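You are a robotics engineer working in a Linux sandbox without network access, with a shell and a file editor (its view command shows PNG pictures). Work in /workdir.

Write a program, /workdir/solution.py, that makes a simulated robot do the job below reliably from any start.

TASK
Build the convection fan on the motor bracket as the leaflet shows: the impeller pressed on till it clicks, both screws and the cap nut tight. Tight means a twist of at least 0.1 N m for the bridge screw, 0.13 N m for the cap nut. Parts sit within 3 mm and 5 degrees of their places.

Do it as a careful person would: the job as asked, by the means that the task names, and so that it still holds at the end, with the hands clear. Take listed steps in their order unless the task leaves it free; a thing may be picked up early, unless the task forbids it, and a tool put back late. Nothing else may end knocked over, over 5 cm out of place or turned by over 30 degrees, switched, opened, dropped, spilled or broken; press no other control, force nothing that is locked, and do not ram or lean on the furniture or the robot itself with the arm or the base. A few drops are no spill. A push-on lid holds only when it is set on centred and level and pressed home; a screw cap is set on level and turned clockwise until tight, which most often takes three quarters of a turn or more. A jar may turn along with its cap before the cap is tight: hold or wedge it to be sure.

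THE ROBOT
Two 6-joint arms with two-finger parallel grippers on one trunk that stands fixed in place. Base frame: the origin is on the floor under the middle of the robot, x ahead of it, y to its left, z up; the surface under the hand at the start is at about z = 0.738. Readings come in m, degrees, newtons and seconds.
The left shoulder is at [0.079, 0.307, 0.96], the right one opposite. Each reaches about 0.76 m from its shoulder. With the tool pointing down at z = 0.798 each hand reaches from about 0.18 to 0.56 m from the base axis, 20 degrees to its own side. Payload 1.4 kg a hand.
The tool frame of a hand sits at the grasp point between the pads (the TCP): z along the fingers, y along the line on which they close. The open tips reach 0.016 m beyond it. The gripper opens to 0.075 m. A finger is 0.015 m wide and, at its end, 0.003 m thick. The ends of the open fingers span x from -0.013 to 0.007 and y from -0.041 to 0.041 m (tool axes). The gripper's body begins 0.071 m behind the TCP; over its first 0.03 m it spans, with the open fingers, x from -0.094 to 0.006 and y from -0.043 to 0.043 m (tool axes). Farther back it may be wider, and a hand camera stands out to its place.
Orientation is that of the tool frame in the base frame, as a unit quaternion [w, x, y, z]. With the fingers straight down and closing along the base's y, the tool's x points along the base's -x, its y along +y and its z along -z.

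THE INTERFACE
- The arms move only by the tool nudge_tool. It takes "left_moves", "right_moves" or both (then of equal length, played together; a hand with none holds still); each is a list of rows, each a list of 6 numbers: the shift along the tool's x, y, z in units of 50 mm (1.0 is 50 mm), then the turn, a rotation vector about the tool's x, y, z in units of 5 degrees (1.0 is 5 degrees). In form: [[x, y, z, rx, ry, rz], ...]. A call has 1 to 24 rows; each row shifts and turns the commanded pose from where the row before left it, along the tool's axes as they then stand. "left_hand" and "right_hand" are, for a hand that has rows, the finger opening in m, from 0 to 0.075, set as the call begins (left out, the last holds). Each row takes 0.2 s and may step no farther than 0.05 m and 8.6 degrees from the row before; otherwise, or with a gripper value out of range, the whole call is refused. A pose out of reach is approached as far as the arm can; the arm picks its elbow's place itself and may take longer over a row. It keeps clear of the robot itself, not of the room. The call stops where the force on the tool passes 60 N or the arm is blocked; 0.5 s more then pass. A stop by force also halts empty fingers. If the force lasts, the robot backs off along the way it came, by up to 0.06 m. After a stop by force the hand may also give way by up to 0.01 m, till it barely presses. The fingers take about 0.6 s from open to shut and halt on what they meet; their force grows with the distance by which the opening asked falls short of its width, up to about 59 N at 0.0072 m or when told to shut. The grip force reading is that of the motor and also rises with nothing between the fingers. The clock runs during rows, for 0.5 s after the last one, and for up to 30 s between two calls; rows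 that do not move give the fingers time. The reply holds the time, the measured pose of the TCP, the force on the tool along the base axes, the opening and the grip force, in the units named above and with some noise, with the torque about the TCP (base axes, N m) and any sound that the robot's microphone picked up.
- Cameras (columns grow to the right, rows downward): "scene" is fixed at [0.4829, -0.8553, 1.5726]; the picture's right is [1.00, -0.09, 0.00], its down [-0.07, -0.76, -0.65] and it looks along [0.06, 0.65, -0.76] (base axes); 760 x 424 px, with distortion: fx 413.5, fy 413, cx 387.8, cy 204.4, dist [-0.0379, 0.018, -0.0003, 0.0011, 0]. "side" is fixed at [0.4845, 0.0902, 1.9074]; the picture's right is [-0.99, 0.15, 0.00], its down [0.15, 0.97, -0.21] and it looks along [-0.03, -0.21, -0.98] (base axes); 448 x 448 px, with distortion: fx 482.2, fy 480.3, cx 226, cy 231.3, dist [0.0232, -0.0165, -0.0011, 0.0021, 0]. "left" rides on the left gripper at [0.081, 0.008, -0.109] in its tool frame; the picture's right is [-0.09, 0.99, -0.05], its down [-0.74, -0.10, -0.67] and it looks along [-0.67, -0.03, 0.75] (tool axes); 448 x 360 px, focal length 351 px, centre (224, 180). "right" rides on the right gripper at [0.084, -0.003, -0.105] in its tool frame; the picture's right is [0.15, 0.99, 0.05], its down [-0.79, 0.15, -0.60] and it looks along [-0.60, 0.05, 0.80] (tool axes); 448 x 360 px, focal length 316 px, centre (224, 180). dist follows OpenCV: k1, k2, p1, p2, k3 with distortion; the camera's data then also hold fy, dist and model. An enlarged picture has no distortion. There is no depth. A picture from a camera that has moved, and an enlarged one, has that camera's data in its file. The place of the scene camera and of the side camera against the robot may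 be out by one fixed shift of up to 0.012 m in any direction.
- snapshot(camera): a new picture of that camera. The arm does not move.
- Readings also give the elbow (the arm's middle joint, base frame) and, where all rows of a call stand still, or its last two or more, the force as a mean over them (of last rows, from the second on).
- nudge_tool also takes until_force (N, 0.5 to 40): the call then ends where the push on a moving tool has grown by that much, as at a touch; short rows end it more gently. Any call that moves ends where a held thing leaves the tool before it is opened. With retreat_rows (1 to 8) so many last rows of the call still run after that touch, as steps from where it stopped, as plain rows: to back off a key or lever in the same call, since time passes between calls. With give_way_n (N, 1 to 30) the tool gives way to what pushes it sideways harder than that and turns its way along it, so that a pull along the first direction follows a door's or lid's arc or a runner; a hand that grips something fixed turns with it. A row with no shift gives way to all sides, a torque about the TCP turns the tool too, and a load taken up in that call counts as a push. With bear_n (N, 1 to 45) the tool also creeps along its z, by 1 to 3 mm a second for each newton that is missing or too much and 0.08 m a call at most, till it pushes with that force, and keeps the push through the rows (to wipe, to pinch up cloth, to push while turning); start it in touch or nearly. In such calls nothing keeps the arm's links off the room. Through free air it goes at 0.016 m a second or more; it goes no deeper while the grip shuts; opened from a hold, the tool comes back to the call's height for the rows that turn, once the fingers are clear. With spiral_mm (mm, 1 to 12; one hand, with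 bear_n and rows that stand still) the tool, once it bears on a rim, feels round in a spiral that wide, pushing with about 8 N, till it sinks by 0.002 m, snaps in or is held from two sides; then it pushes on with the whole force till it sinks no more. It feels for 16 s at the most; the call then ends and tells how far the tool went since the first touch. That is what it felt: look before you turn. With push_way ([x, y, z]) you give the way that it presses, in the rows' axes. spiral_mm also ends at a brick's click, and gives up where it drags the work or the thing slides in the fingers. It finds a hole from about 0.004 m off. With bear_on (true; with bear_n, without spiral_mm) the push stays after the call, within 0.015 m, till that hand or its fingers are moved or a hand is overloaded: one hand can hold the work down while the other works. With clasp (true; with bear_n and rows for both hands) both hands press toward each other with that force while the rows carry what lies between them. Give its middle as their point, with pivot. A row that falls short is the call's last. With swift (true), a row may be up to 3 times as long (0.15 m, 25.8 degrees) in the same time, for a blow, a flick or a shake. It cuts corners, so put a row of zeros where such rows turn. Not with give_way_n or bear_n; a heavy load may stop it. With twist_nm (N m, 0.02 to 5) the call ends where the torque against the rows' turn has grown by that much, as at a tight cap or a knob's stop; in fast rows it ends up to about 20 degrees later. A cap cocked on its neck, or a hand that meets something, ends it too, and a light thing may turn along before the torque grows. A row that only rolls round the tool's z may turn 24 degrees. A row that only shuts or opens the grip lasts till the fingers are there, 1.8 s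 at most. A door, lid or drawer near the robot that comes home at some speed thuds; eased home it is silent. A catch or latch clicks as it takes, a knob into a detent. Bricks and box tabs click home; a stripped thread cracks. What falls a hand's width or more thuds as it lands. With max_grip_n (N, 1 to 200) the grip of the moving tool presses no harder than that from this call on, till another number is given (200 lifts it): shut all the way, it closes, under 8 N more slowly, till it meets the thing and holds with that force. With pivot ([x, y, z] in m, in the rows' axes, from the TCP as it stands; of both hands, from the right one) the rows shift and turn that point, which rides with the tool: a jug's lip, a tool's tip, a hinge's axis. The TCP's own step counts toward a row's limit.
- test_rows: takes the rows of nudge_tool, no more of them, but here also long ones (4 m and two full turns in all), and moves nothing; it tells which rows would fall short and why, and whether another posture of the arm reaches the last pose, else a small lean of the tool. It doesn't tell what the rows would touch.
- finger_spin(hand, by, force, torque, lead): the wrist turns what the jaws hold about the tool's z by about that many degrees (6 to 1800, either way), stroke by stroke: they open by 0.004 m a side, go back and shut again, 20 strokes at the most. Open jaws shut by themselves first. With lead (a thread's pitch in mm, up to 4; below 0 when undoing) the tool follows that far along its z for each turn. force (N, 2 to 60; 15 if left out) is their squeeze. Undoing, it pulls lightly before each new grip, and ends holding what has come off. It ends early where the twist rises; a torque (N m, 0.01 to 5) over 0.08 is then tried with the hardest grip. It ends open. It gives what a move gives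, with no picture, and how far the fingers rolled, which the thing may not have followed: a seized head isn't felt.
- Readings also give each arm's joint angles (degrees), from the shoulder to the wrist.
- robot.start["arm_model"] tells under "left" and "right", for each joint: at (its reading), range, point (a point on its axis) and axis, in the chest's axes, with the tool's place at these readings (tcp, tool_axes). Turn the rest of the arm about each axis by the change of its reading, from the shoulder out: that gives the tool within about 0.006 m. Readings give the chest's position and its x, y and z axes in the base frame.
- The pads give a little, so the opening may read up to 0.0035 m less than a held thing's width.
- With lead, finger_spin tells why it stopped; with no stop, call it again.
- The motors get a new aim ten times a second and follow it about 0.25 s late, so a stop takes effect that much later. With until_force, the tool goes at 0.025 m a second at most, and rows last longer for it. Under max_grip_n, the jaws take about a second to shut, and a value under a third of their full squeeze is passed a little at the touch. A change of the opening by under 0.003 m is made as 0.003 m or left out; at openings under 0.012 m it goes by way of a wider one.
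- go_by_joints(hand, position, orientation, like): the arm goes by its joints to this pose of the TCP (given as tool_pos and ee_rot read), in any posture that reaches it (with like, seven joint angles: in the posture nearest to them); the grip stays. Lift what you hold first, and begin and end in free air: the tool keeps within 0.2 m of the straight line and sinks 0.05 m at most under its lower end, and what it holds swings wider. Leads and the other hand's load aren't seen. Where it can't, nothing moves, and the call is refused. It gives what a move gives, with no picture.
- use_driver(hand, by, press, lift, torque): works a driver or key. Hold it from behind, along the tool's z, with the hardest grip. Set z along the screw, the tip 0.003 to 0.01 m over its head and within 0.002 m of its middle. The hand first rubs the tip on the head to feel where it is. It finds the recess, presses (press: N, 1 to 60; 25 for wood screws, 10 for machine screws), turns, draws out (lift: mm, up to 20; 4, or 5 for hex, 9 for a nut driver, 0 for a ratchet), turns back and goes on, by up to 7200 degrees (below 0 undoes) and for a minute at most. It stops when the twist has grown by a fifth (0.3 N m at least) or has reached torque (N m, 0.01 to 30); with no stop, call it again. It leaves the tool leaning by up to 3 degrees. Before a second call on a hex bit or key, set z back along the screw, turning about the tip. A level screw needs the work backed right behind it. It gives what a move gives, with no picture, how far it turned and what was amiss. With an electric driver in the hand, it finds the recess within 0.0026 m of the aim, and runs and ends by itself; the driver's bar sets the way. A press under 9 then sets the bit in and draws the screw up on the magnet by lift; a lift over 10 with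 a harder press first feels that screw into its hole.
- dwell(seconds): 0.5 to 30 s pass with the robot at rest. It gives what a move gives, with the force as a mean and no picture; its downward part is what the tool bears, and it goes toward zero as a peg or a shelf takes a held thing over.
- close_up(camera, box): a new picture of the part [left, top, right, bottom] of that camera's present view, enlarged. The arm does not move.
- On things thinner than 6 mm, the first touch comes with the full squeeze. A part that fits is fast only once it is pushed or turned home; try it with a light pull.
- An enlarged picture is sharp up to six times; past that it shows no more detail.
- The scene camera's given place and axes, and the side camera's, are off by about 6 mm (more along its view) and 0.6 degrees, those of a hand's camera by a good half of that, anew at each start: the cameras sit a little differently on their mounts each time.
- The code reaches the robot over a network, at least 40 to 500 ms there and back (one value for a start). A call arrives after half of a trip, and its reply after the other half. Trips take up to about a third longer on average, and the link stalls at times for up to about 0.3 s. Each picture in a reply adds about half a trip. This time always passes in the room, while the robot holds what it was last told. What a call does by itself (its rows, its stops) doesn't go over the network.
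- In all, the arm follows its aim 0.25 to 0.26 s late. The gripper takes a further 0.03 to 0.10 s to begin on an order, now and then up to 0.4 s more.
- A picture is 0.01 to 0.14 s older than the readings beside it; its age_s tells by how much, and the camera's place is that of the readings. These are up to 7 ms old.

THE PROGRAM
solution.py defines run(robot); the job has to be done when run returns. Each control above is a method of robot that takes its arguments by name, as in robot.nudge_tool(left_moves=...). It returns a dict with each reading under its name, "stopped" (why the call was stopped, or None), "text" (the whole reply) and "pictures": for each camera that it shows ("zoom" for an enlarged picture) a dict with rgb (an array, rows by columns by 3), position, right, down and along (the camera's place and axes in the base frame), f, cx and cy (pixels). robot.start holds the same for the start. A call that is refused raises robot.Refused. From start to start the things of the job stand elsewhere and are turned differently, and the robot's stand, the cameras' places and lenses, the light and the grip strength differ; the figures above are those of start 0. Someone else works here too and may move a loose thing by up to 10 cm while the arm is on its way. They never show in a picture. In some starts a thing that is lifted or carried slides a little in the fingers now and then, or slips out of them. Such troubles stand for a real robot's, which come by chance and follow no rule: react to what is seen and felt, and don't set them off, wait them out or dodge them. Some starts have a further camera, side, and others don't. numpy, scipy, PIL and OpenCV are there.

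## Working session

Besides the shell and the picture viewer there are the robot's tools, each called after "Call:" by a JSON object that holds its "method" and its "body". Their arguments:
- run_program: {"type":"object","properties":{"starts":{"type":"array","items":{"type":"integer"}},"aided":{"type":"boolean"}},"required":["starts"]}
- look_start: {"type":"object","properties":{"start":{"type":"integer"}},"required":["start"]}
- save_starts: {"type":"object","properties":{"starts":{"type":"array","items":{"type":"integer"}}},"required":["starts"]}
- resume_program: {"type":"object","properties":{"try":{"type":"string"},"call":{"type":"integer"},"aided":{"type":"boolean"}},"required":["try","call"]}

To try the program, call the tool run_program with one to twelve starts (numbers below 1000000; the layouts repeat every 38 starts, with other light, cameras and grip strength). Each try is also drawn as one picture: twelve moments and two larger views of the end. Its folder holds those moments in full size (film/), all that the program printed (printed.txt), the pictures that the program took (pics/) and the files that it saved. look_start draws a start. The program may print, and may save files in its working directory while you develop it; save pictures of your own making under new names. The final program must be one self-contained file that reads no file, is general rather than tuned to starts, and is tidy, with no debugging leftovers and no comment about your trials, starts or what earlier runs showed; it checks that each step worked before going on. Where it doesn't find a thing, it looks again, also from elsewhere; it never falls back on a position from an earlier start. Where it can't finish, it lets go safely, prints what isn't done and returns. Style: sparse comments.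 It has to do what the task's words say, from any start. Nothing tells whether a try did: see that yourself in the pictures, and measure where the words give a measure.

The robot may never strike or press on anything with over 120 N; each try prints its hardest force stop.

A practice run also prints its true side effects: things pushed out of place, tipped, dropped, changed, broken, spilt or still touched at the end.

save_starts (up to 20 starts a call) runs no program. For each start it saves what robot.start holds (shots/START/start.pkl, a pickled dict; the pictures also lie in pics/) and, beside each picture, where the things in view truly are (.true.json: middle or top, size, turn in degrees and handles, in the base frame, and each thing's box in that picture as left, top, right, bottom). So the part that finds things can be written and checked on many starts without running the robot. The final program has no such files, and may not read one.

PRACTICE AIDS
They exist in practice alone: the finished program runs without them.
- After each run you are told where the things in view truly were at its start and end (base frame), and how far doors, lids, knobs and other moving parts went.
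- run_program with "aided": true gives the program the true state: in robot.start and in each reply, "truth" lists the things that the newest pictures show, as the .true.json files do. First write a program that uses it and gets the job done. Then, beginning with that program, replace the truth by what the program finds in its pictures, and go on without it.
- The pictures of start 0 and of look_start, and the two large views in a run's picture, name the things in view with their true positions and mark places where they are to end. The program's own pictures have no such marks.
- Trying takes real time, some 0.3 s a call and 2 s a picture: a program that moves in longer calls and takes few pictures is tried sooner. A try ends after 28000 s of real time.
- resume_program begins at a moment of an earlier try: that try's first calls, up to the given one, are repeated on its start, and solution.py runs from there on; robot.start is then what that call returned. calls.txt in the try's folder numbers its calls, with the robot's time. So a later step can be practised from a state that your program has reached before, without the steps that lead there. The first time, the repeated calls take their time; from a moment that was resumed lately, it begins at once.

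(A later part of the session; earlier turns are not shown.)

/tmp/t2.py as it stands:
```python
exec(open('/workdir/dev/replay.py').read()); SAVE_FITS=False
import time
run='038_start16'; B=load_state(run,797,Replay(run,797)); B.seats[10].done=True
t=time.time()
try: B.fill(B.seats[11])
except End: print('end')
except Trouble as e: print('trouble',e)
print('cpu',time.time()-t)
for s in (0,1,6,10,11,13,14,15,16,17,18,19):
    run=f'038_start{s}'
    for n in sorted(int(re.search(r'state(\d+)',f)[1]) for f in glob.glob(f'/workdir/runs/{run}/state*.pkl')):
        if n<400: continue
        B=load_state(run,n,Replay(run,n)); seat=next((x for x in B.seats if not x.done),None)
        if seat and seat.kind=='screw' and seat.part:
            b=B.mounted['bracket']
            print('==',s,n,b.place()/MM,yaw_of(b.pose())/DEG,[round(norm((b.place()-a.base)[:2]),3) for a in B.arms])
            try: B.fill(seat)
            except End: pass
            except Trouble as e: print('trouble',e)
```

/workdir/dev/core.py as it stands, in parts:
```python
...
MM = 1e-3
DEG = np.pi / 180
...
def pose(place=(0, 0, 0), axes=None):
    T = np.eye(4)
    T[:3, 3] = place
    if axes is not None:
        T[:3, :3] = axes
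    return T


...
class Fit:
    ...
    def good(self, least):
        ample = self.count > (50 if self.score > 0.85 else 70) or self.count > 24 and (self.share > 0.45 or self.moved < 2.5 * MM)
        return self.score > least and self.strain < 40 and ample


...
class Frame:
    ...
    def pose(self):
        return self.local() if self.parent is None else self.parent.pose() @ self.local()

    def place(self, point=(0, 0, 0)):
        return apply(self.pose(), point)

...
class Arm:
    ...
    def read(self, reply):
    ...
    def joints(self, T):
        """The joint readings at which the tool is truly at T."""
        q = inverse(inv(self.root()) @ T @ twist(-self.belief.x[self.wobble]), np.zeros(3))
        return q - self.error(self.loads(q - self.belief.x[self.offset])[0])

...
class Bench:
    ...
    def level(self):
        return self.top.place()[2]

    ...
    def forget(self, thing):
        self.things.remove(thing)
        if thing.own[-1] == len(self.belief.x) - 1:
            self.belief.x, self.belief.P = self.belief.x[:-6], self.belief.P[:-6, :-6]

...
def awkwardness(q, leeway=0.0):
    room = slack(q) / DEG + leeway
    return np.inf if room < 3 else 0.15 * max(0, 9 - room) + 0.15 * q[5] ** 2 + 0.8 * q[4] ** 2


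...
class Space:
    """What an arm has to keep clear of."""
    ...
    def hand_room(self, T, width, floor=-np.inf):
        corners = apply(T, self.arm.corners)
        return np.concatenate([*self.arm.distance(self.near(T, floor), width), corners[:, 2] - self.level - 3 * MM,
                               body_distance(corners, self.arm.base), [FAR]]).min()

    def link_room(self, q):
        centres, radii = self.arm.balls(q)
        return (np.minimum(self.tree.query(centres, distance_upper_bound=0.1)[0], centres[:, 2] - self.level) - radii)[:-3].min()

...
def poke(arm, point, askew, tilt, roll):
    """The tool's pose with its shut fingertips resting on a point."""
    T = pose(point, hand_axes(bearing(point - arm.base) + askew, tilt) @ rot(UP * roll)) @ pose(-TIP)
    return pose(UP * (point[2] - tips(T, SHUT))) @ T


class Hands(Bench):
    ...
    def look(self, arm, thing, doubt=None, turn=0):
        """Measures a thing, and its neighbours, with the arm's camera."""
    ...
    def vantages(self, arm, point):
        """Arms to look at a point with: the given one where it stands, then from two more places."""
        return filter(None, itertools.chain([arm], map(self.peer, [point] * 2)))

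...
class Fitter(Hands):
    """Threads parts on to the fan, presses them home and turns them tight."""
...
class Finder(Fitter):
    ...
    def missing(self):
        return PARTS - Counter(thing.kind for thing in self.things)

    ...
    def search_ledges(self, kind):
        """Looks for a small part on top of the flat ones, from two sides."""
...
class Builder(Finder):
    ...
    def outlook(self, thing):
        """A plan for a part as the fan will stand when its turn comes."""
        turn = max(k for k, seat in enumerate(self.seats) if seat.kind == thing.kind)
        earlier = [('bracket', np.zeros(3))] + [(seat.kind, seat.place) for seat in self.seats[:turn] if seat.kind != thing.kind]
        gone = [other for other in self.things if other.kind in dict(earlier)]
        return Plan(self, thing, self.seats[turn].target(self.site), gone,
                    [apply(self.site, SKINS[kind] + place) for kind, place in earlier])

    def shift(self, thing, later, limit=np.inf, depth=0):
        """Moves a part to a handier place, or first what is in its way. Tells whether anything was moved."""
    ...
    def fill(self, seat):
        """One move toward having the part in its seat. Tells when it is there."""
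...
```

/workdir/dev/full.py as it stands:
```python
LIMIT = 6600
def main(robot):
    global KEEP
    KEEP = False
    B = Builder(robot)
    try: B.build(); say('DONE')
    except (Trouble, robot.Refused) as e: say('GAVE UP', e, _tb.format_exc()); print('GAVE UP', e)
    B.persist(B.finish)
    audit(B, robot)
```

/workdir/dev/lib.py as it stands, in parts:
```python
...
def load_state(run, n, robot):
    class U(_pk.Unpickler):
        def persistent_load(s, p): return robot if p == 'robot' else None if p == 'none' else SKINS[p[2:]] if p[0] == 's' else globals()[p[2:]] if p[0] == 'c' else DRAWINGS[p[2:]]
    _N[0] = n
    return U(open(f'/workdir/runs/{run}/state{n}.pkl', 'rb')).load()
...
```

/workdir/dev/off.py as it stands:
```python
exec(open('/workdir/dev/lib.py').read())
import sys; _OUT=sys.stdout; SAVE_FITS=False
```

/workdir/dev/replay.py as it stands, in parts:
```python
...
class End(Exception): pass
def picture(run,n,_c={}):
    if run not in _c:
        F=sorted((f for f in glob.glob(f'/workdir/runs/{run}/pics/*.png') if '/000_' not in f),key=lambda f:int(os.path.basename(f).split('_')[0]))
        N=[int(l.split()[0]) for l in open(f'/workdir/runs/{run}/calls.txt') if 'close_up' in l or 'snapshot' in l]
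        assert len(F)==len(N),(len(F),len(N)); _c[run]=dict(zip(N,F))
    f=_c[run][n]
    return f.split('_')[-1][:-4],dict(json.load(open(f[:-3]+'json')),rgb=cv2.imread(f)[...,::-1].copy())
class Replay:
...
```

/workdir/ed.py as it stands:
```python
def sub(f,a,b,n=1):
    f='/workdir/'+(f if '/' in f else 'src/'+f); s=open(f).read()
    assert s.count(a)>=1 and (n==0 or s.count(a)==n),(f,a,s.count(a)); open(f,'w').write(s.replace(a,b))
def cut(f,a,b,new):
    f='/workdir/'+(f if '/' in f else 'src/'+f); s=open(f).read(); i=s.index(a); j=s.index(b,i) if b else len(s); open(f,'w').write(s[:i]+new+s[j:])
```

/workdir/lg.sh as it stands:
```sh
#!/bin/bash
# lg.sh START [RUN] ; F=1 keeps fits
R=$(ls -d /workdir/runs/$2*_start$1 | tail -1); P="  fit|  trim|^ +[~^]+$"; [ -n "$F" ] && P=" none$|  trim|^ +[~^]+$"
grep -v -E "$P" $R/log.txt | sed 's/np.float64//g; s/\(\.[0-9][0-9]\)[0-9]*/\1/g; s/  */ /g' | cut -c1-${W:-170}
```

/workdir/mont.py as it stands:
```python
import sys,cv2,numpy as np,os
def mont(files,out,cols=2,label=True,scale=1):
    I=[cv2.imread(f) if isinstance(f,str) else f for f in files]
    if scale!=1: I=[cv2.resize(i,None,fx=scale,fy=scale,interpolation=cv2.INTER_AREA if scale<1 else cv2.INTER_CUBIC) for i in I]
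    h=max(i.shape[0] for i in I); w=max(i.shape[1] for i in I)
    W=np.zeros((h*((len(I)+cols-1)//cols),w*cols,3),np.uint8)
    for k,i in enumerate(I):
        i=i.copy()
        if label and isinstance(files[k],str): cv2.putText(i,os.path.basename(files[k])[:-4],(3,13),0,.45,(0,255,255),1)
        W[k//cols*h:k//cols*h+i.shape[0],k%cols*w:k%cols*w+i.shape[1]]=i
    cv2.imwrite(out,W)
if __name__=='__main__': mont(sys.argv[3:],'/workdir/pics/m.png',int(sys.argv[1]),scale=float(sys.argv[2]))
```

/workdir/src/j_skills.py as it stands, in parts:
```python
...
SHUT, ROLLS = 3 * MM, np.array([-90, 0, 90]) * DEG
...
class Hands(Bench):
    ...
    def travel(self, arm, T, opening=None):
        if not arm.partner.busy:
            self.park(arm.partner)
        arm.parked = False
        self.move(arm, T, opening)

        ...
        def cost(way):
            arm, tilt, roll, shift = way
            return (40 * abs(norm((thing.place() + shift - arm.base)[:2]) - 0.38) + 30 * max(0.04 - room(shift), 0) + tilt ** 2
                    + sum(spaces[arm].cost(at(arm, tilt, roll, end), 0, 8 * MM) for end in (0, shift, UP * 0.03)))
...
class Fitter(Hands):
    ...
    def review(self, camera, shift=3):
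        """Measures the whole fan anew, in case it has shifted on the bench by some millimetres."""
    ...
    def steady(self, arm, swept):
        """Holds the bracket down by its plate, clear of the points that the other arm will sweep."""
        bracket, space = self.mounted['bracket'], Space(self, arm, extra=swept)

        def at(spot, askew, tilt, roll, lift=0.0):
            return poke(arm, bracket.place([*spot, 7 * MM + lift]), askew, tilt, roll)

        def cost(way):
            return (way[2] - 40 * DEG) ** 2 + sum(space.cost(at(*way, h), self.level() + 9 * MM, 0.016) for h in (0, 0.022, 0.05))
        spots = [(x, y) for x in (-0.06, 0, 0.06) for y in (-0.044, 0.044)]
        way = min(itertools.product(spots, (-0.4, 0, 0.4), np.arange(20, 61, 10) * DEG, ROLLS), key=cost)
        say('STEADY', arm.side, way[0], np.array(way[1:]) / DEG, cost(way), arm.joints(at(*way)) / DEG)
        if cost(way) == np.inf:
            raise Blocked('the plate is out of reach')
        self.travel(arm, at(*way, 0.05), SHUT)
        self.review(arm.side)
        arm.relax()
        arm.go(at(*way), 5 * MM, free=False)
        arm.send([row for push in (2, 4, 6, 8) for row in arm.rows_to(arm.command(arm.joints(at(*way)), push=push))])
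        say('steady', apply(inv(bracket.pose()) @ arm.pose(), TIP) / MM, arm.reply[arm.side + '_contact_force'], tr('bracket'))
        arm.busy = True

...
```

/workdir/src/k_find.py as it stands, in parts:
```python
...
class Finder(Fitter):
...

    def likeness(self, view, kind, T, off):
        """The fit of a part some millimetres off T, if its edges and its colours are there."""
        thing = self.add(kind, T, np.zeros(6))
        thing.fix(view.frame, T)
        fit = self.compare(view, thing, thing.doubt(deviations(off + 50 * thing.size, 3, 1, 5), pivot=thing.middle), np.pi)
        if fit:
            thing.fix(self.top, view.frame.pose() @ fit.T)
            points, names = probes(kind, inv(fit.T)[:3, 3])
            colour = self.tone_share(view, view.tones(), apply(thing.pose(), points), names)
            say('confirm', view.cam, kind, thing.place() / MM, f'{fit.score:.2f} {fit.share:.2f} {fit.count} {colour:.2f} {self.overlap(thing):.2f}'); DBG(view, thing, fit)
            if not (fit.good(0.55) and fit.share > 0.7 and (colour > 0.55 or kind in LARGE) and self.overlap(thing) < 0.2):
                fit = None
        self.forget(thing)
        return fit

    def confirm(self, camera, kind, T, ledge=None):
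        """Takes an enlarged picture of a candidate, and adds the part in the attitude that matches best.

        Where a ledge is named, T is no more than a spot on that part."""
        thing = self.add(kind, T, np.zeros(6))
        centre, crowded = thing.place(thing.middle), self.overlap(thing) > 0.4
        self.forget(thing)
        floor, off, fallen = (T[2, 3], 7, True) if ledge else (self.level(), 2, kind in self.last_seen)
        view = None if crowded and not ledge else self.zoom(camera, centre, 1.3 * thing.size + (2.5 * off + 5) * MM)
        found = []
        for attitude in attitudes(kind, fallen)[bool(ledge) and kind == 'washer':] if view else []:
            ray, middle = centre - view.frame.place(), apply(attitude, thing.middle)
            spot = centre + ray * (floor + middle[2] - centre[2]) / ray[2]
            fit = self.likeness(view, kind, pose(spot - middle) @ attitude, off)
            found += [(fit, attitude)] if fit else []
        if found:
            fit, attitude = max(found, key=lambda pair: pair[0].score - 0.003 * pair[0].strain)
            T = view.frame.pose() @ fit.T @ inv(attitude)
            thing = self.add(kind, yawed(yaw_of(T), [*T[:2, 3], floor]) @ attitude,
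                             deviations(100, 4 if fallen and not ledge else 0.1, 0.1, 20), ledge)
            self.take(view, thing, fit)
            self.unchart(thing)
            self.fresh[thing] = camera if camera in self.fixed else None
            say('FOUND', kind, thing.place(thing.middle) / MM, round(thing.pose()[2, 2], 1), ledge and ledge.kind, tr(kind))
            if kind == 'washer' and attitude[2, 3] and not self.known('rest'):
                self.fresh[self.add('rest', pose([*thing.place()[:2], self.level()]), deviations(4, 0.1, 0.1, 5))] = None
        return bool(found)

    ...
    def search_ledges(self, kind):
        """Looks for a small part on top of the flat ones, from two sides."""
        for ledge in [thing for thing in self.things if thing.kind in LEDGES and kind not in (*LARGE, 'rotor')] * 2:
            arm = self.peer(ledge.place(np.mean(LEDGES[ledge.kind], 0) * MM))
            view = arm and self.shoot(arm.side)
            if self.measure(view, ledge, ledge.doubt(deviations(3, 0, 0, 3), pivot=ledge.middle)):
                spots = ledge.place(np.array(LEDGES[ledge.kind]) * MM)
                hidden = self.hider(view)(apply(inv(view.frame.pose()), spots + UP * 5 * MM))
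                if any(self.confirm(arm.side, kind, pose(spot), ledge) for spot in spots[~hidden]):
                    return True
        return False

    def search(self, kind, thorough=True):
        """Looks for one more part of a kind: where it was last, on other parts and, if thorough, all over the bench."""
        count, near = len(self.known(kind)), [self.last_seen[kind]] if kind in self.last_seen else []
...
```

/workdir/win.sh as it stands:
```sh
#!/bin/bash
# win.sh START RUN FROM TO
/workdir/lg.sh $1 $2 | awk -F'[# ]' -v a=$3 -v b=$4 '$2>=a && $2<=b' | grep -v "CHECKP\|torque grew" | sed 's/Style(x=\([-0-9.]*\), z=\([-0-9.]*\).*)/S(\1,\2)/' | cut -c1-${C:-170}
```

```bash
cd /workdir && cat > /tmp/t3.py <<'E'
exec(open('/workdir/dev/replay.py').read()); SAVE_FITS=False
def steady(self, arm, swept):
    bracket, space, s0 = self.mounted['bracket'], Space(self, arm, extra=swept), Space(self, arm)
    def at(spot, askew, tilt, roll, lift=0.0):
        return poke(arm, bracket.place([*spot, 7 * MM + lift]), askew, tilt, roll)
    R=[]
    for way in itertools.product([(x, y) for x in (-0.068,-0.034, 0,0.034, 0.068) for y in (-0.044, 0.044)]+[(-.068,0)], (-.8,-0.4, 0, 0.4,.8), np.arange(20, 71, 10) * DEG, np.arange(-90,91,45)*DEG):
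        T=at(*way); q=arm.joints(T); a=awkwardness(q)
        if a<np.inf:
            T2=at(*way,.05); q2=arm.joints(T2)
            r=[s0.hand_room(T,0,self.level()+9*MM),s0.link_room(q),space.hand_room(T,0,self.level()+9*MM),space.link_room(q),space.hand_room(T2,0,self.level()+9*MM),space.link_room(q2)]
            R.append((-min(r[:4])+a*.001,way,a,r))
    R.sort(key=lambda e:e[0])
    for _,way,a,r in R[:3]: print('  ',arm.side,way[0],np.array(way[1:])/DEG,round(a,1),np.array(r)/MM)
    raise End()
Fitter.steady=steady
for s,n in [(0,425),(1,619),(11,712),(13,557),(14,452),(14,569),(19,921)]:
    run=f'038_start{s}'; B=load_state(run,n,Replay(run,n)); seat=next((x for x in B.seats if not x.done),None); print('==',s,n,seat.place)
    try: B.fill(seat)
    except End: pass
E
python3 /tmp/t3.py; grep -n "HAND_HULLS\|FINGER_HULLS" -A3 src/c_parts.py | head -20
```

```text
== 0 425 [-0.03  0.    0.06]
   left (-0.068, -0.044) [-22.92  50.   -90.  ] 0.4 [ 21.15  76.6   21.15  25.21 -11.91  17.29]
   left (-0.068, -0.044) [45.84 40.   90.  ] 0.3 [ 25.   103.74  19.81  28.23  -5.79  29.04]
   left (-0.068, 0.044) [-45.84  40.   -90.  ] 0.4 [ 24.78 100.    19.61  27.85 -11.61  26.09]
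== 1 619 [-0.03  0.    0.06]
   right (-0.068, -0.044) [22.92 50.   90.  ] 0.4 [25.   76.71 25.   46.69 -8.11 39.04]
   right (-0.068, -0.044) [45.84 50.   90.  ] 0.5 [23.45 77.17 23.45 38.37 -2.35 36.22]
   right (-0.068, -0.044) [ 0. 50. 90.] 0.3 [ 19.19  76.68  19.19  38.69 -10.58  25.48]
== 11 712 [0.03 0.   0.06]
   left (0.034, 0.044) [ 22.92  40.   -90.  ] 0.8 [ 12.93 104.    12.93  22.42 -11.51  21.57]
   left (-0.034, 0.044) [ 0. 40. 45.] 0.1 [ 11.93 126.79  11.93  22.97  -5.62  26.46]
   left (-0.068, -0.044) [22.92 40.   45.  ] 0.2 [ 14.63 127.93  14.63  11.98   0.79 -14.39]
== 13 557 [-0.03  0.    0.06]
   left (-0.068, -0.044) [ 22.92  40.   -90.  ] 1.1 [ 25.   102.    10.09  13.64 -11.55   3.23]
   left (-0.068, -0.044) [  0.  30. -90.] 0.3 [  5.82 119.4    5.82  11.71 -11.57  -8.98]
   left (-0.068, -0.044) [  0.  40. -90.] 0.3 [  5.66 101.54   5.66  34.94  -9.48  12.59]
== 14 452 [-0.03  0.    0.06]
   right (-0.068, 0.044) [45.84 40.   90.  ] 0.4 [ 21.54 106.49  19.53  28.72 -11.51  21.26]
   right (-0.068, 0.044) [22.92 40.   90.  ] 0.3 [ 24.52 107.6   17.9   44.55 -10.47  26.73]
   right (-0.068, 0.044) [ 22.92  40.   -90.  ] 0.6 [ 16.94 108.55  16.25  26.68 -11.84  15.89]
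== 14 569 [0.03 0.   0.06]
   left (0.068, -0.044) [-45.84  50.   -90.  ] 0.5 [15.89 79.79 15.89 31.38 -3.53 29.52]
   left (0.068, -0.044) [-45.84  60.   -90.  ] 0.7 [10.98 43.87 10.98 43.87 10.83 47.28]
   left (0, -0.044) [-45.84  60.   -90.  ] 0.7 [10.87 54.5  10.87 17.15 -3.18 12.2 ]
== 19 921 [-0.03  0.    0.06]
   left (-0.068, 0.044) [-45.84  50.   -90.  ] 0.6 [23.87 81.45 23.87 42.39 -2.51 41.16]
   left (-0.068, 0.044) [-45.84  40.   -90.  ] 0.4 [ 25.   103.22  19.54  19.37 -11.49  18.93]
   left (-0.068, 0.044) [-22.92  40.   -90.  ] 0.3 [ 20.55 103.04  16.7   32.59 -11.4   15.12]
64:FINGER_HULLS = [Hull([(x, y, z) for z, back, thick in rows for x in (FRONT, back) for y in (0, thick)])
65-                for rows in (FINGER[:3], FINGER[2:5], FINGER[4:])]
66:HAND_HULLS = [Box((-94, 6), (-45, 45), (-92, -68)), Box((-92, -14), (-30, 30), (-200, -92)),
67-              Box((-118, -60), (-30, 30), (-200, -135))]
68-
69-
```

```bash
cd /workdir && python3 - <<'E'
exec(open('/workdir/ed.py').read())
sub('j_skills.py', "bracket, space = self.mounted['bracket'], Space(self, arm, extra=swept)", "bracket, spaces = self.mounted['bracket'], {0: Space(self, arm, extra=swept), 0.04: Space(self, arm)}")
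sub('j_skills.py', """            return (way[2] - 40 * DEG) ** 2 + sum(space.cost(at(*way, h), self.level() + 9 * MM, 0.016) for h in (0, 0.022, 0.05))
        spots = [(x, y) for x in (-0.06, 0, 0.06) for y in (-0.044, 0.044)]
        way = min(itertools.product(spots, (-0.4, 0, 0.4), np.arange(20, 61, 10) * DEG, ROLLS), key=cost)
""", """            return (way[2] - 40 * DEG) ** 2 + sum(spaces[h].cost(at(*way, h), self.level() + 9 * MM, 0.022) for h in spaces)
        spots = itertools.product(np.linspace(-0.067, 0.067, 4), (-0.044, 0.044))
        way = min(itertools.product(spots, np.linspace(-0.8, 0.8, 5), np.arange(30, 61, 10) * DEG, ROLLS), key=cost)
""")
sub('j_skills.py', """        self.travel(arm, at(*way, 0.05), SHUT)
        self.review(arm.side)""", """        self.travel(arm, at(*way, 0.04), SHUT)
        self.review(arm.side)""")
E
./build.sh dev/full.py; python3 /tmp/t2.py | grep -v '^=='
```

```text
#797 PLAN collar inf
#797 DRAW collar right [ 48. -90.] [-30.31 -17.5    0.  ] 13.64683985915943 []
end
cpu 1.9171645641326904
#425 STEADY left (np.float64(-0.067), -0.044) [45.84 40.   90.  ] 0.6942507263381068 [-65.02  51.26   4.26  13.64 -33.12  35.88]
#544 STEADY left (np.float64(-0.067), -0.044) [22.92 30.   90.  ] 0.463380616570618 [-59.87  44.35  13.68   7.99 -14.69  59.87]
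#619 STEADY right (np.float64(-0.067), -0.044) [22.92 50.   90.  ] 0.8074020720670811 [ 19.59  40.13  51.89 -43.38 -30.45  59.59]
#744 STEADY left (np.float64(0.067), 0.044) [-22.92  40.   -90.  ] 1.251442040110555 [-17.43  30.59  54.47 -30.38  24.45 -56.48]
#519 STEADY left (np.float64(-0.067), -0.044) [22.92 40.   90.  ] 0.5765111781479395 [-60.69  41.94  29.06 -15.6  -19.58  59.31]
#658 STEADY left (np.float64(-0.067), -0.044) [22.92 40.   90.  ] 0.579046210166957 [-60.69  41.91  29.14 -15.7  -19.56  59.38]
#502 STEADY right (np.float64(-0.067), 0.044) [-45.84  40.   -90.  ] 0.712767063145616 [ 68.12  53.17  -1.13  14.18  35.05 -33.3 ]
#624 STEADY right (np.float64(-0.067), -0.044) [45.84 30.   90.  ] 0.4501391174104633 [ 32.24  58.62 -16.2   27.46 -24.02  38.93]
#558 STEADY right (np.float64(-0.067), -0.044) [22.92 40.   90.  ] 0.831108059107405 [ 27.56  32.98  51.87 -30.86 -22.1   57.21]
#712 STEADY left (np.float64(0.02233333333333333), 0.044) [ 22.92  40.   -90.  ] 3.719315581665813 [ -44.82   29.32   66.54  -44.71  -19.55 -107.25]
#557 STEADY left (np.float64(-0.067), -0.044) [  0.  30. -90.] 3.826457833007956 [-21.74  20.88  62.3  -23.55   4.72 -80.42]
#772 STEADY right (np.float64(-0.067), 0.044) [45.84 50.   90.  ] 1.4803917570101994 [ 37.01  61.01  -8.96   8.56 -44.7   39.35]
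#452 STEADY right (np.float64(-0.067), 0.044) [45.84 40.   90.  ] 0.9113673208608434 [ 13.69  31.73  40.71  -6.02 -38.92  32.06]
#569 STEADY left (np.float64(0.067), -0.044) [-45.84  50.   -90.  ] 2.7052986587352357 [-19.7   37.49  40.51 -11.7   43.64 -27.99]
#423 STEADY left (np.float64(0.067), -0.044) [-45.84  40.   -90.  ] 1.76579982816751 [-31.64  39.27  30.18  -1.44  36.95 -32.87]
#527 STEADY left (np.float64(0.067), -0.044) [-45.84  40.   -90.  ] 1.759350042580006 [-31.63  39.28  30.17  -1.42  36.97 -32.85]
#506 STEADY left (np.float64(-0.067), 0.044) [  0.  50. -90.] 0.7304956139557869 [-35.29  46.6   35.87 -42.91   3.53 -87.05]
#677 STEADY left (np.float64(-0.067), 0.044) [-45.84  30.   -90.  ] 0.44171608761082687 [-30.6   57.1  -11.43  26.76  23.8  -38.45]
#513 STEADY left (np.float64(-0.067), 0.044) [-22.92  40.   -90.  ] 1.0006525105307509 [-34.99  45.66  14.99  -6.87  20.48 -62.52]
#660 STEADY left (np.float64(-0.067), -0.044) [45.84 30.   90.  ] 0.4685215389381188 [-68.34  54.04 -11.41  28.81 -25.6   36.04]
#726 STEADY left (np.float64(-0.067), 0.044) [-45.84  40.   -90.  ] 0.8932932695255351 [-30.71  52.41  -0.05  18.22  38.17 -34.78]
#921 STEADY left (np.float64(-0.067), 0.044) [-45.84  40.   -90.  ] 0.8716054255656835 [-21.06  36.12  33.34   1.21  36.54 -31.45]
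```

```bash
cd /workdir && cat src/g_world.py; ./win.sh 18 038 625 660 | cut -c1-160 | head -40
```

```text
# ---------------------------------------------------------------- the bench

CELL, CORNER = 4 * MM, np.array([0.16, -0.8])


def cells(points):
    return ((points[..., :2] - CORNER) / CELL).round().clip(0, [199, 399]).astype(np.int32)


class Bench:
    """The cameras, the arms and the things, and the ways to measure where they are."""

    def __init__(self, robot):
        self.robot, self.belief, self.things = robot, Belief(), []
        self.top = Frame(self.belief, None, pose(UP * 0.738), deviations(0, 8, 0.05, 0))
        self.arms = [Arm(robot, side, self.belief) for side in ('left', 'right')]
        self.arms[1].partner, self.arms[0].partner = self.arms
        self.lenses = robot.start['pictures']
        self.cameras = {arm.side: arm.camera for arm in self.arms}
        self.clutter = np.array(list(itertools.product(np.arange(0.5, 0.8, 0.01), np.arange(-0.7, 0.7, 0.01), [0.98])))
        self.shore, self.failed, self.eyes, self.greens = None, [], [], {name: [] for name in self.lenses}
        self.fixed = [name for name in self.lenses if name not in self.cameras]
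        for name in self.fixed:
            self.cameras[name] = Frame(self.belief, None, camera_pose(self.lenses[name]), deviations(8, 11, 0.6, 0.6))

    def level(self):
        return self.top.place()[2]

    def inland(self, points):
        """How far points are from the edge of the bench."""
        x, y = np.moveaxis(cells(points), -1, 0)
        return self.shore[y, x]

    def add(self, kind, T, errors, support=None):
        support = support or self.top
        thing = Thing(kind, self.belief, support, inv(support.pose()) @ T, np.zeros(6))
        thing.loosen(thing.doubt(errors, pivot=thing.middle * [1, 1, thing.kind == 'screw']))
        self.things.append(thing)
        return thing

    def forget(self, thing):
        self.things.remove(thing)
        if thing.own[-1] == len(self.belief.x) - 1:
            self.belief.x, self.belief.P = self.belief.x[:-6], self.belief.P[:-6, :-6]

    def shoot(self, camera, box=None):
        if box is None:
            picture = self.robot.snapshot(camera=camera)['pictures'][camera]
        else:
            picture = self.robot.close_up(camera=camera, box=[int(round(b)) for b in box])['pictures']['zoom']
        for arm in self.arms:
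            if arm.side == camera:
                axes = (camera_pose(picture) @ inv(arm.mount))[:3, :3]
                arm.q = inverse(pose(picture['position'] - axes @ arm.mount[:3, 3], axes), arm.base)
        return View(picture, self.cameras[camera], self.greens[camera])

    def zoom(self, camera, point, radius):
        """An enlarged picture of a ball round the point, or None if that is out of sight."""
        lens = self.lenses[camera]
        size, p = np.array(np.shape(lens['rgb'])[1::-1]), apply(inv(self.cameras[camera].pose()), point)
        u = p[:2] / max(p[2], 1e-3)
        u = u * (1 + lens.get('dist', [0])[0] * min(u @ u, 1)) * lens['f'] + [lens['cx'], lens['cy']]
        span = radius / max(p[2], 1e-3) * lens['f']
        if p[2] < 0.03 or (abs(u - size / 2) > size / 2 + 0.7 * span).any():
            return None
        half = size / 2 * np.clip(2 * span / size.min(), 1 / 6, 1)
        if half[0] > 0.45 * size[0]:
            return self.shoot(camera)
        u = np.clip(u, half, size - half)
        return self.shoot(camera, np.concatenate([u - half, u + half]))

    def hider(self, view, *ignored):
        """A test for whether points in the camera's frame are hidden by the hands or by other things."""
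        C = view.frame.pose()
        others = [(thing, inv(thing.pose()) @ C) for thing in self.things if thing not in ignored]

        def hidden(points):
            out = np.zeros(len(points), bool)
            rays = points / norm(points, axis=1)[:, None]
            for thing, T in others:
                middle = apply(inv(T), thing.middle)
                if (middle @ middle - (rays @ middle) ** 2).min() < (thing.size + 2 * MM) ** 2:
                    out |= covered(thing.shapes, T[:3, 3], apply(T, points - rays * 0.8 * MM), 0.3 * MM)
            for arm in self.arms:
                out |= arm.hides(C[:3, 3], apply(C, points), arm.camera is view.frame)
            return out
        return hidden

    def take(self, view, frame, fit):
        slots = sorted(set(view.frame.slots()) ^ set(frame.slots()))
        self.belief.learn(lambda: untwist(inv(view.frame.pose() @ fit.T) @ frame.pose()), slots, fit.info, fit.pull)

    def compare(self, view, thing, doubt=0, turn=0):
        T, spread_ = self.belief.relation(view.frame, thing)
        if T[2, 3] < 0.03:
            return None
        guesses = []
        for M in thing.turns(turn):
            R = np.kron(np.eye(2), M[:3, :3])
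            guesses.append((T @ M, R.T @ spread_ @ R + doubt))
        return match(view, thing.shapes, guesses, self.hider(view, thing))

    def measure(self, view, thing, doubt=None, least=0.45, turn=0, astray=None):
        """Looks for a thing at its expected place, or shifted and turned, and learns from it. Tells if it is there.

        An arm that is named as astray may be farther off than usual, too."""
        if view is None:
            return False
        fit = self.compare(view, thing)
        if doubt is not None and (fit is None or fit.score < 0.8 or fit.strain > 20):
            kept = self.belief.P.copy()
            if astray:
                self.belief.fade(astray.wobble, 1, np.diag(3 * WOBBLE) ** 2)
            shifted = self.compare(view, thing, doubt, turn)
            if shifted and shifted.good(least) and not (fit and fit.good(shifted.score - 0.07) and fit.strain < 25):
                say('shifted', thing.kind, bool(astray))
                thing.loosen(doubt)
                thing.T, fit = inv(thing.parent.pose()) @ view.frame.pose() @ shifted.expected, shifted
            else:
                self.belief.P = kept
        if fit and fit.good(least):
            self.take(view, thing, fit)
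            return True
        return False

    def measure_fingers(self, arm, view):
        guess = self.belief.relation(view.frame, arm)
        fit = match(view, finger_lines(arm.width), [guess], lambda points: np.zeros(len(points), bool))
        if fit and fit.score > 0.5:
            self.take(view, arm, fit)


#626 peck bush 0 [-0.74 -0.93 -4.28] [-0.5, -1.0, 0.1] T(-1,-0,123 y83 t1)
#633 slid 0.0 [0.9 0.04 0.8 ] [0.5, -0.2, 6.5] T(-1,0,44 y83 t0)
#639 seated True [-0.48 0.63 42.75] [-0.15 -0.1 ] T(-1,0,43 y82 t0)
#639 PLAN bridge 1.00
#639 PICK bridge [442.71 -53.92 745.34] right tilt 0.0 room 10.00 cost 0.38 S(0,5) q [ 29. 54.77 -16.55 50.5
#645 pick miss [ 0.45 0.73 -0.05]
#646 width 21.4 56.8 []
#647 MOUNT bridge right short 0.0 q [22.41 28. 17.03 44.03 1.04 79.64]
#656 peck bridge 0 [-0.84 -0.08 -3.62] [-1.1, 0.2, 0.5] T(0,0,122 y-63 t2)
```

```bash
cd /workdir && cat > /tmp/t4.py <<'E'
exec(open('/workdir/dev/replay.py').read()); SAVE_FITS=True
import time
def trial(run,n0,n,kinds):
    B=load_state(run,n0,Replay(run,n)); 
    global _OUT
    o=_OUT; _OUT=open('/dev/null','w')
    try:
        while True:
            B.fill(next(x for x in B.seats if not x.done))
    except End: pass
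    except Trouble as e: print(e)
    _OUT=o
    cam=B.robot.C[n][2]['camera']; P=picture(run,n)[1]; print(cam,P['f'],P['rgb'].shape)
    cv2.imwrite('/tmp/rp/src.png',P['rgb'][...,::-1])
    arm=next(a for a in B.arms if a.side==cam); L=B.lenses[cam]
    class R:
        Refused=RuntimeError
        def snapshot(s,camera): _N[0]+=1; return dict(pictures={camera:P})
        def close_up(s,camera,box):
            _N[0]+=1
            k=448/(box[2]-box[0]); f=L['f']*k; cx=(L['cx']-box[0])*k; cy=(L['cy']-box[1])*k; r=f/P['f']
            M=np.array([[r,0,cx-.5-(P['cx']-.5)*r],[0,r,cy-.5-(P['cy']-.5)*r]])
            return dict(pictures={'zoom':dict(P,f=f,cx=cx,cy=cy,rgb=cv2.warpAffine(P['rgb'],M,(448,360),flags=cv2.INTER_CUBIC,borderMode=cv2.BORDER_REPLICATE))})
    B.robot=R(); B.peer=lambda p: arm
    t=time.time(); print(B.missing())
    for kind in kinds: print(B.search_ledges(kind), time.time()-t)
    return B
B=trial('038_start18',639,int(sys.argv[1]),['screw'])
t=B.things[-1]
if t.parent is not B.top:
    B.robot=Replay('038_start18',0)
    for a in B.arms: a.robot=B.robot
    try: print(B.shift(t,B.outlook(t)))
    except End: print('end')
E
grep -n "close_up\|snapshot" runs/038_start18/calls.txt | awk '$1+0>635 && $1+0<650' | cut -c1-100; python3 /tmp/t4.py 641 | cut -c1-170
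```

```text
638:638 889.5 s close_up
639:639 890.1 s close_up
641:641 898.0 s close_up
644:644 901.0 s close_up
649:649 911.8 s close_up
right 508.3 (360, 448, 3)
Counter({'screw': 1})
#643    fit right bridge score 0.83 n 221 share 1.00 strain 0.1 d [-0.03  0.03  0.09] [ 0.03 -0.02 -0.01]
#644    fit right screw score 0.46 n 149 share 1.00 strain 1.2 d [19.14  3.82 -0.29] [  -0.06    0.02 -131.41]
#644 confirm right screw [437.47 -34.41 756.48] 0.46 1.00 149 1.00 0.00
#644    fit right screw score 0.20 n 122 share 1.00 strain 8.3 d [ 11.93 -14.49   0.9 ] [-1.26 -0.41  0.03]
#644 confirm right screw [437.31 -52.07 771.62] 0.20 1.00 122 0.42 0.00
#645    fit right screw score 0.37 n 141 share 1.00 strain 0.6 d [ 7.19 -6.25  0.04] [  0.38  -0.26 102.68]
#645 confirm right screw [443.43 -61.38 756.83] 0.37 1.00 141 0.38 0.00
#645    fit right screw score 0.22 n 136 share 1.00 strain 0.6 d [-3.59 -1.53 -1.61] [-0.25  0.07  0.12]
#645 confirm right screw [439.3  -55.65 769.13] 0.22 1.00 136 0.40 0.00
#646    fit right screw score 0.24 n 95 share 0.67 strain 11.8 d [-1.3  13.72 -2.98] [ -0.06   0.03 149.37]
#646 confirm right screw [452.85 -58.32 753.82] 0.24 0.67 95 0.44 0.21
#646    fit right screw score 0.28 n 115 share 0.82 strain 1.5 d [-6.13  4.09 -1.59] [0.07 0.47 0.  ]
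#646 confirm right screw [454.27 -66.55 769.16] 0.28 0.82 115 1.00 0.00
#647    fit right impeller none
#647    fit right impeller none
#648    fit right bracket score 0.98 n 23 share 0.05 strain 16.7 d [ 0.73 -0.36 -1.15] [-0.06  0.01  0.11]
#649    fit right stator score 0.81 n 13 share 0.02 strain 6.9 d [ 0.49 -0.23 -0.7 ] [-0.05  0.02  0.01]
#650    fit right bridge score 0.83 n 221 share 1.00 strain 0.1 d [-0.02  0.02  0.05] [ 0.02 -0.02 -0.  ]
#651    fit right screw score 0.44 n 149 share 1.00 strain 1.3 d [19.11  3.88 -0.42] [  -0.09    0.02 -130.99]
#651 confirm right screw [437.43 -34.35 756.36] 0.44 1.00 149 1.00 0.00
#651    fit right screw score 0.21 n 122 share 1.00 strain 8.3 d [ 11.99 -14.54   0.8 ] [-1.27 -0.4   0.01]
#651 confirm right screw [437.37 -52.12 771.52] 0.21 1.00 122 0.44 0.00
#652    fit right screw score 0.36 n 141 share 1.00 strain 0.5 d [ 7.19 -6.26  0.02] [  0.34  -0.23 102.62]
#652 confirm right screw [443.43 -61.4  756.81] 0.36 1.00 141 0.35 0.00
#652    fit right screw score 0.22 n 136 share 1.00 strain 0.7 d [-3.55 -1.52 -1.64] [-0.37  0.05  0.06]
#652 confirm right screw [439.33 -55.64 769.1 ] 0.22 1.00 136 0.40 0.00
#653    fit right screw score 0.24 n 103 share 0.73 strain 12.0 d [-1.46 13.33 -3.38] [ -0.02   0.03 148.61]
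#653 confirm right screw [452.69 -58.72 753.42] 0.24 0.73 103 0.42 0.29
#653    fit right screw score 0.29 n 115 share 0.82 strain 1.5 d [-6.11  4.09 -1.62] [0.04 0.47 0.  ]
#653 confirm right screw [454.29 -66.55 769.13] 0.29 0.82 115 1.00 0.00
#654    fit right impeller none
#654    fit right impeller none
#655    fit right bracket score 0.98 n 23 share 0.05 strain 18.4 d [ 0.68 -0.3  -1.07] [-0.06  0.01  0.09]
#656    fit right stator score 0.74 n 13 share 0.02 strain 8.0 d [ 0.47 -0.2  -0.71] [-0.04 -0.01 -0.  ]
#656    fit right stator score 0.08 n 118 share 0.19 strain 14.4 d [10.37  1.24 -0.05] [-0.02  0.01  2.58]
False 2.4404520988464355
False
```

```bash
cd /workdir && python3 mont.py 3 1 /tmp/rp/src.png /tmp/rp/f0644.jpg /tmp/rp/f0645.jpg; cat src/c_parts.py
```

```text
# ---------------------------------------------------------------- part drawings

DRAWINGS = {
    'bracket': [Box((-79.7, 79.7), (-54.8, 54.8), (4, 7), 'grey'), patch((25, 75.2), (-48.5, -39.4), 7),
                Round(10.95, (7, 18), 'brass', bore=4.2), Round(3.95, (7, 33.8), 'brass', -55),
                Round(4.35, (7, 58), 'steel', 26, 2.55), Round(4.35, (7, 58), 'steel', -26, 2.55)],
    'rotor': [Round(4, (0.7, 16), 'steel'), Round(15, (15.9, 34), 'steel'), Round(14, 35), Round(4, (35, 64.2), 'steel'),
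              Round(3, (65, 107.4), 'steel'), Round(2.9, (107.2, 117.2), 'steel'), Round(2, 118.7)],
    'long spacer': [Round(8, (0, 16), 'blue', bore=5.1)],
    'stator': [Box((-36, 36), (-27, 27), (0, 20), 'black'), Round(16.1, 20), Round(4.85, 20, x=26),
               Round(4.85, 20, x=-26), Box((39, 66), (-17, 17), (2, 27), 'copper'),
               Box((36, 64), (19, 27), (0, 20), 'black'), Box((36, 64), (-27, -19), (0, 20), 'black'),
               Box((37.7, 68), (17, 19), (0, 29)), Box((37.7, 68), (-19, -17), (0, 29))],
    'short spacer': [Round(8, (0, 12), 'brass', bore=5.1)],
    'bush': [Round(8, (0, 10.5), 'white', bore=4.4)],
    'bridge': [Box((-37, 37), (-11, 11), (0, 9), 'grey'), Round(8.95, 9, 'brass', bore=4.15),
               Round(3.15, 9, x=26), Round(3.15, 9, x=-26)],
    'screw': [Round(2.9, (1.5, 12.2), 'steel'), Round(2, 0), Round(5.5, (12.2, 15.4), 'steel'), Round(4.45, 16.4)],
    'disc': [Round(27, (0, 1.5), 'white'), Round(8, (1.5, 12), 'white', bore=3.25)] + vanes(6, (14, 25.9), 0.62, (1.5, 11), 'white'),
    'collar': [Round(8, (0, 12), 'black', bore=3.3)],
    'impeller': [Round(68, (0, 2), 'black'), Round(11.9, (2, 15), 'black', bore=3.1)] + vanes(8, (42, 67.3), 0.5, (2, 18), 'black'),
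    'washer': [Round(11, (0, 4), 'red', bore=3.3)],
    'nut': [Round(13.2, (0, 12), 'brass')],
    'rest': [Box((-19.3, 19.3), (-19.3, 19.3), (0, 4)), Box((-19.3, 19.3), (-5.8, 5.8), (4, 12))],
}
SKINS = {kind: np.vstack([shape.skin(5 * MM) for shape in shapes if shape.solid]) for kind, shapes in DRAWINGS.items()}
BORE = DRAWINGS['stator'][1]
SKINS['stator'] = np.vstack([SKINS['stator'][norm(SKINS['stator'][:, :2], axis=1) > BORE.radius],
                             BORE.circle(BORE.radius, BORE.high, 3 * MM)[0]])
SYMMETRY = {'bracket': 360 * DEG, 'stator': 360 * DEG, 'bridge': 180 * DEG, 'rest': 180 * DEG, 'disc': 60 * DEG,
            'impeller': 45 * DEG}
PARTS = Counter({'bracket': 1, 'impeller': 1, 'stator': 1, 'disc': 1, 'bridge': 1, 'rotor': 1, 'nut': 1, 'washer': 1,
                 'long spacer': 2, 'short spacer': 2, 'bush': 1, 'collar': 1, 'screw': 2})
RINGS = ('long spacer', 'short spacer', 'bush', 'collar')
KEYED = ('stator', 'bridge')
LYING = {kind: pose(UP * z * MM, rot([0, tilt * DEG, 0]))
         for kind, z, tilt in [('screw', 2.45, 76), ('rotor', 15, 90), ('nut', 13.2, 90), *((ring, 8, 90) for ring in RINGS)]}
WEIGHTS = {'bracket': 6.0, 'stator': 4.0, 'rotor': 1.3, 'impeller': 1.0, 'bridge': 0.4, 'nut': 0.3}

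# A style of grip: x and z of the point between the pads, the width, the floor under the tips, a cost, the part's
# axis that the jaws close along (if they do), a turn of all this about z, and how far the hand leans round z.
Style = namedtuple('Style', 'x z width floor cost axis turn lean', defaults=(0, 0, None, 0, 0))
GRIPS = {'bracket': [Style(0, 13, 22, 7), Style(26, 40, 9, 7, 1), Style(-26, 40, 9, 7, 1)],
         'rotor': [Style(0, 53, 8), Style(0, 85, 6, 0, 1), Style(0, 25, 30, 0, 2)],
         'stator': [Style(16, 13, 54, axis=1), Style(-25, 19, 22, 0, 4, 0),
                    *(Style(-29.5, 19, 31, 0, 4.5, 0, turn * DEG) for turn in (-36.9, 36.9))],
         'bridge': [Style(x, 5, 22, 0, abs(x) / 28, 1) for x in (0, 14, -14, 28, -28)],
         'long spacer': [Style(0, 11, 16)], 'short spacer': [Style(0, 7, 16)], 'bush': [Style(0, 6, 16)],
         'collar': [Style(0, 7, 16)], 'screw': [Style(0, 13.8, 11)], 'disc': [Style(0, 7, 52, 0.5)],
         'impeller': [Style(0, 9, 24, 2)], 'washer': [Style(0, 2, 22, -3), Style(0, 2, 22, -1.5, 1)], 'nut': [Style(0, 7, 26.5)]}
ASLANT = Style(0, 11, 13, 0, 5)  # a screw taken anyhow, to be laid down elsewhere

# A finger by height: z, the x of its back edge, its thickness.
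FINGER = ((16.3, -5.1, 2.7), (1, -18.6, 5.4), (-11.1, -26.3, 7.55), (-29, -37.6, 14.85), (-44, -52, 21), (-68, -92, 24))
FRONT = 6


def finger_lines(width):
    half = width / MM / 2
    return [path(*[(back, side * half, z) for z, back, _ in FINGER[3::-1]], (FRONT, side * half, FINGER[0][0]),
                 *[(FRONT, side * (half + thick), z) for z, _, thick in FINGER[:5]]) for side in (1, -1)]


FINGER_HULLS = [Hull([(x, y, z) for z, back, thick in rows for x in (FRONT, back) for y in (0, thick)])
                for rows in (FINGER[:3], FINGER[2:5], FINGER[4:])]
HAND_HULLS = [Box((-94, 6), (-45, 45), (-92, -68)), Box((-92, -14), (-30, 30), (-200, -92)),
              Box((-118, -60), (-30, 30), (-200, -135))]
```

View /workdir/pics/m.png

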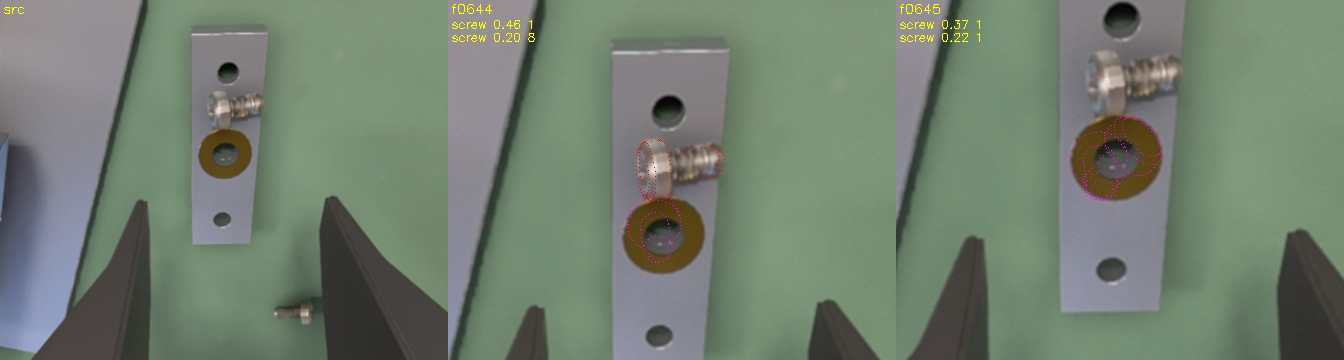

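```bash
cd /workdir && python3 - <<'E'
exec(open('/workdir/ed.py').read())
sub('k_find.py', "def likeness(self, view, kind, T, off):", "def likeness(self, view, kind, T, off, least):")
sub('k_find.py', "if not (fit.good(0.55) and fit.share", "if not (fit.good(least) and fit.share")
sub('k_find.py', "pose(spot - middle) @ attitude, off)", "pose(spot - middle) @ attitude, off, 0.41 if ledge and kind == 'screw' else 0.55)")
sub('k_find.py', """                if any(self.confirm(arm.side, kind, pose(spot), ledge) for spot in spots[~hidden]):
                    return True
""", """                if any(self.confirm(arm.side, kind, pose(spot), ledge) for spot in spots[~hidden]):
                    thing = self.things[-1]
                    if any(self.look(eye, thing) for eye in self.vantages(None, thing.place())):
                        return True
                    self.forget(thing)
""")
E
./build.sh dev/full.py; python3 /tmp/t4.py 641 | cut -c1-170 | tail -12; ./win.sh 15 038 715 775 | cut -c1-150
```

```text
#651    fit right screw score 0.18 n 122 share 1.00 strain 8.2 d [ 11.85 -14.43   1.09] [-1.25 -0.33  0.02]
#651 confirm right screw [437.23 -52.02 771.81] 0.18 1.00 122 0.42 0.00
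#651 FOUND screw [431.91 -40.45 758.82] 0.2 bridge []
#652    fit right screw score 0.28 n 240 share 1.00 strain 0.0 d [ 0.    0.   -0.01] [-0.01  0.   -0.01]
#653    fit right screw score 0.28 n 240 share 1.00 strain 0.0 d [ 0.    0.   -0.01] [-0.01  0.   -0.01]
#654    fit right impeller none
#654    fit right impeller none
#655    fit right bracket score 0.98 n 23 share 0.05 strain 17.9 d [ 0.66 -0.29 -1.04] [-0.05  0.01  0.1 ]
#656    fit right stator score 0.74 n 13 share 0.02 strain 7.7 d [ 0.46 -0.19 -0.69] [-0.03 -0.01 -0.  ]
#656    fit right stator score 0.06 n 118 share 0.19 strain 13.2 d [10.19  1.34 -0.05] [-0.    0.01  1.88]
False 1.3560771942138672
False
#716 stuck 12.35 [-0.03 -1.76 26.51] [1.8, 0.6, 13.8] T(-1,2,126 y-116 t0)
#719 stuck 12.57 [-1.93 -1.58 26.6 ] [1.8, 0.7, 13.0] T(1,3,126 y-116 t1)
#722 stuck 12.50 [-1. -1.06 26.3 ] [2.9, 0.0, 14.0] T(-1,2,126 y-117 t0)
#725 stuck 12.64 [-0.03 -0.64 27.05] [1.2, 0.7, 13.3] T(0,1,126 y-116 t0)
#727 slid 0.0 [ 1.32 -1.15 28.73] [0.6, 1.2, 2.7] T(-2,1,126 y-117 t1)
#727 TROUBLE the impeller does not go in far enough []
#731 MOUNT impeller right short 0.0 q [41.73 29.37 5.77 51.12 1.79 1.38]
#737 peck impeller 0 [-1.46 -0.44 -1.86] [-1.2, -0.8, 0.7] T(1,2,126 y-117 t1)
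#738 wiggled [-3.25 -3.07 -1.13] T(0,6,127 y-117 t2)
#744 peck impeller 1 [-1.2 -0.34 -1.88] [-1.8, -0.8, 1.1] T(1,1,126 y-117 t1)
#745 wiggled [-2.5 -2.39 -1.37] T(1,5,127 y-117 t2)
#753 peck impeller 2 [-0.7 0.14 -2.47] [-1.4, -1.6, -0.4] T(1,1,126 y-117 t1)
#754 stuck 12.00 [-0.14 -0.66 26.2 ] [2.4, 1.4, 12.9] T(0,1,126 y-116 t0)
#757 stuck 12.36 [-0.1 -1.58 26.35] [2.6, 0.3, 13.2] T(-1,2,126 y-116 t0)
#760 stuck 12.49 [-0.47 -1.02 27.01] [1.1, 0.3, 13.2] T(0,3,126 y-116 t0)
#763 stuck 12.68 [-1.43 -2.35 26.64] [2.1, 0.4, 13.5] T(-1,4,126 y-116 t0)
#766 stuck 12.54 [-2.08 -1.63 26.35] [2.5, 0.0, 13.0] T(1,3,126 y-116 t0)
#768 slid 0.0 [ 0.54 -1.23 28.63] [0.4, 1.4, 1.0] T(-1,2,126 y-116 t0)
#768 TROUBLE the impeller does not go in far enough []
#772 MOUNT impeller right short 0.0 q [41.74 29.58 5.55 51.35 1.74 0.86]
```

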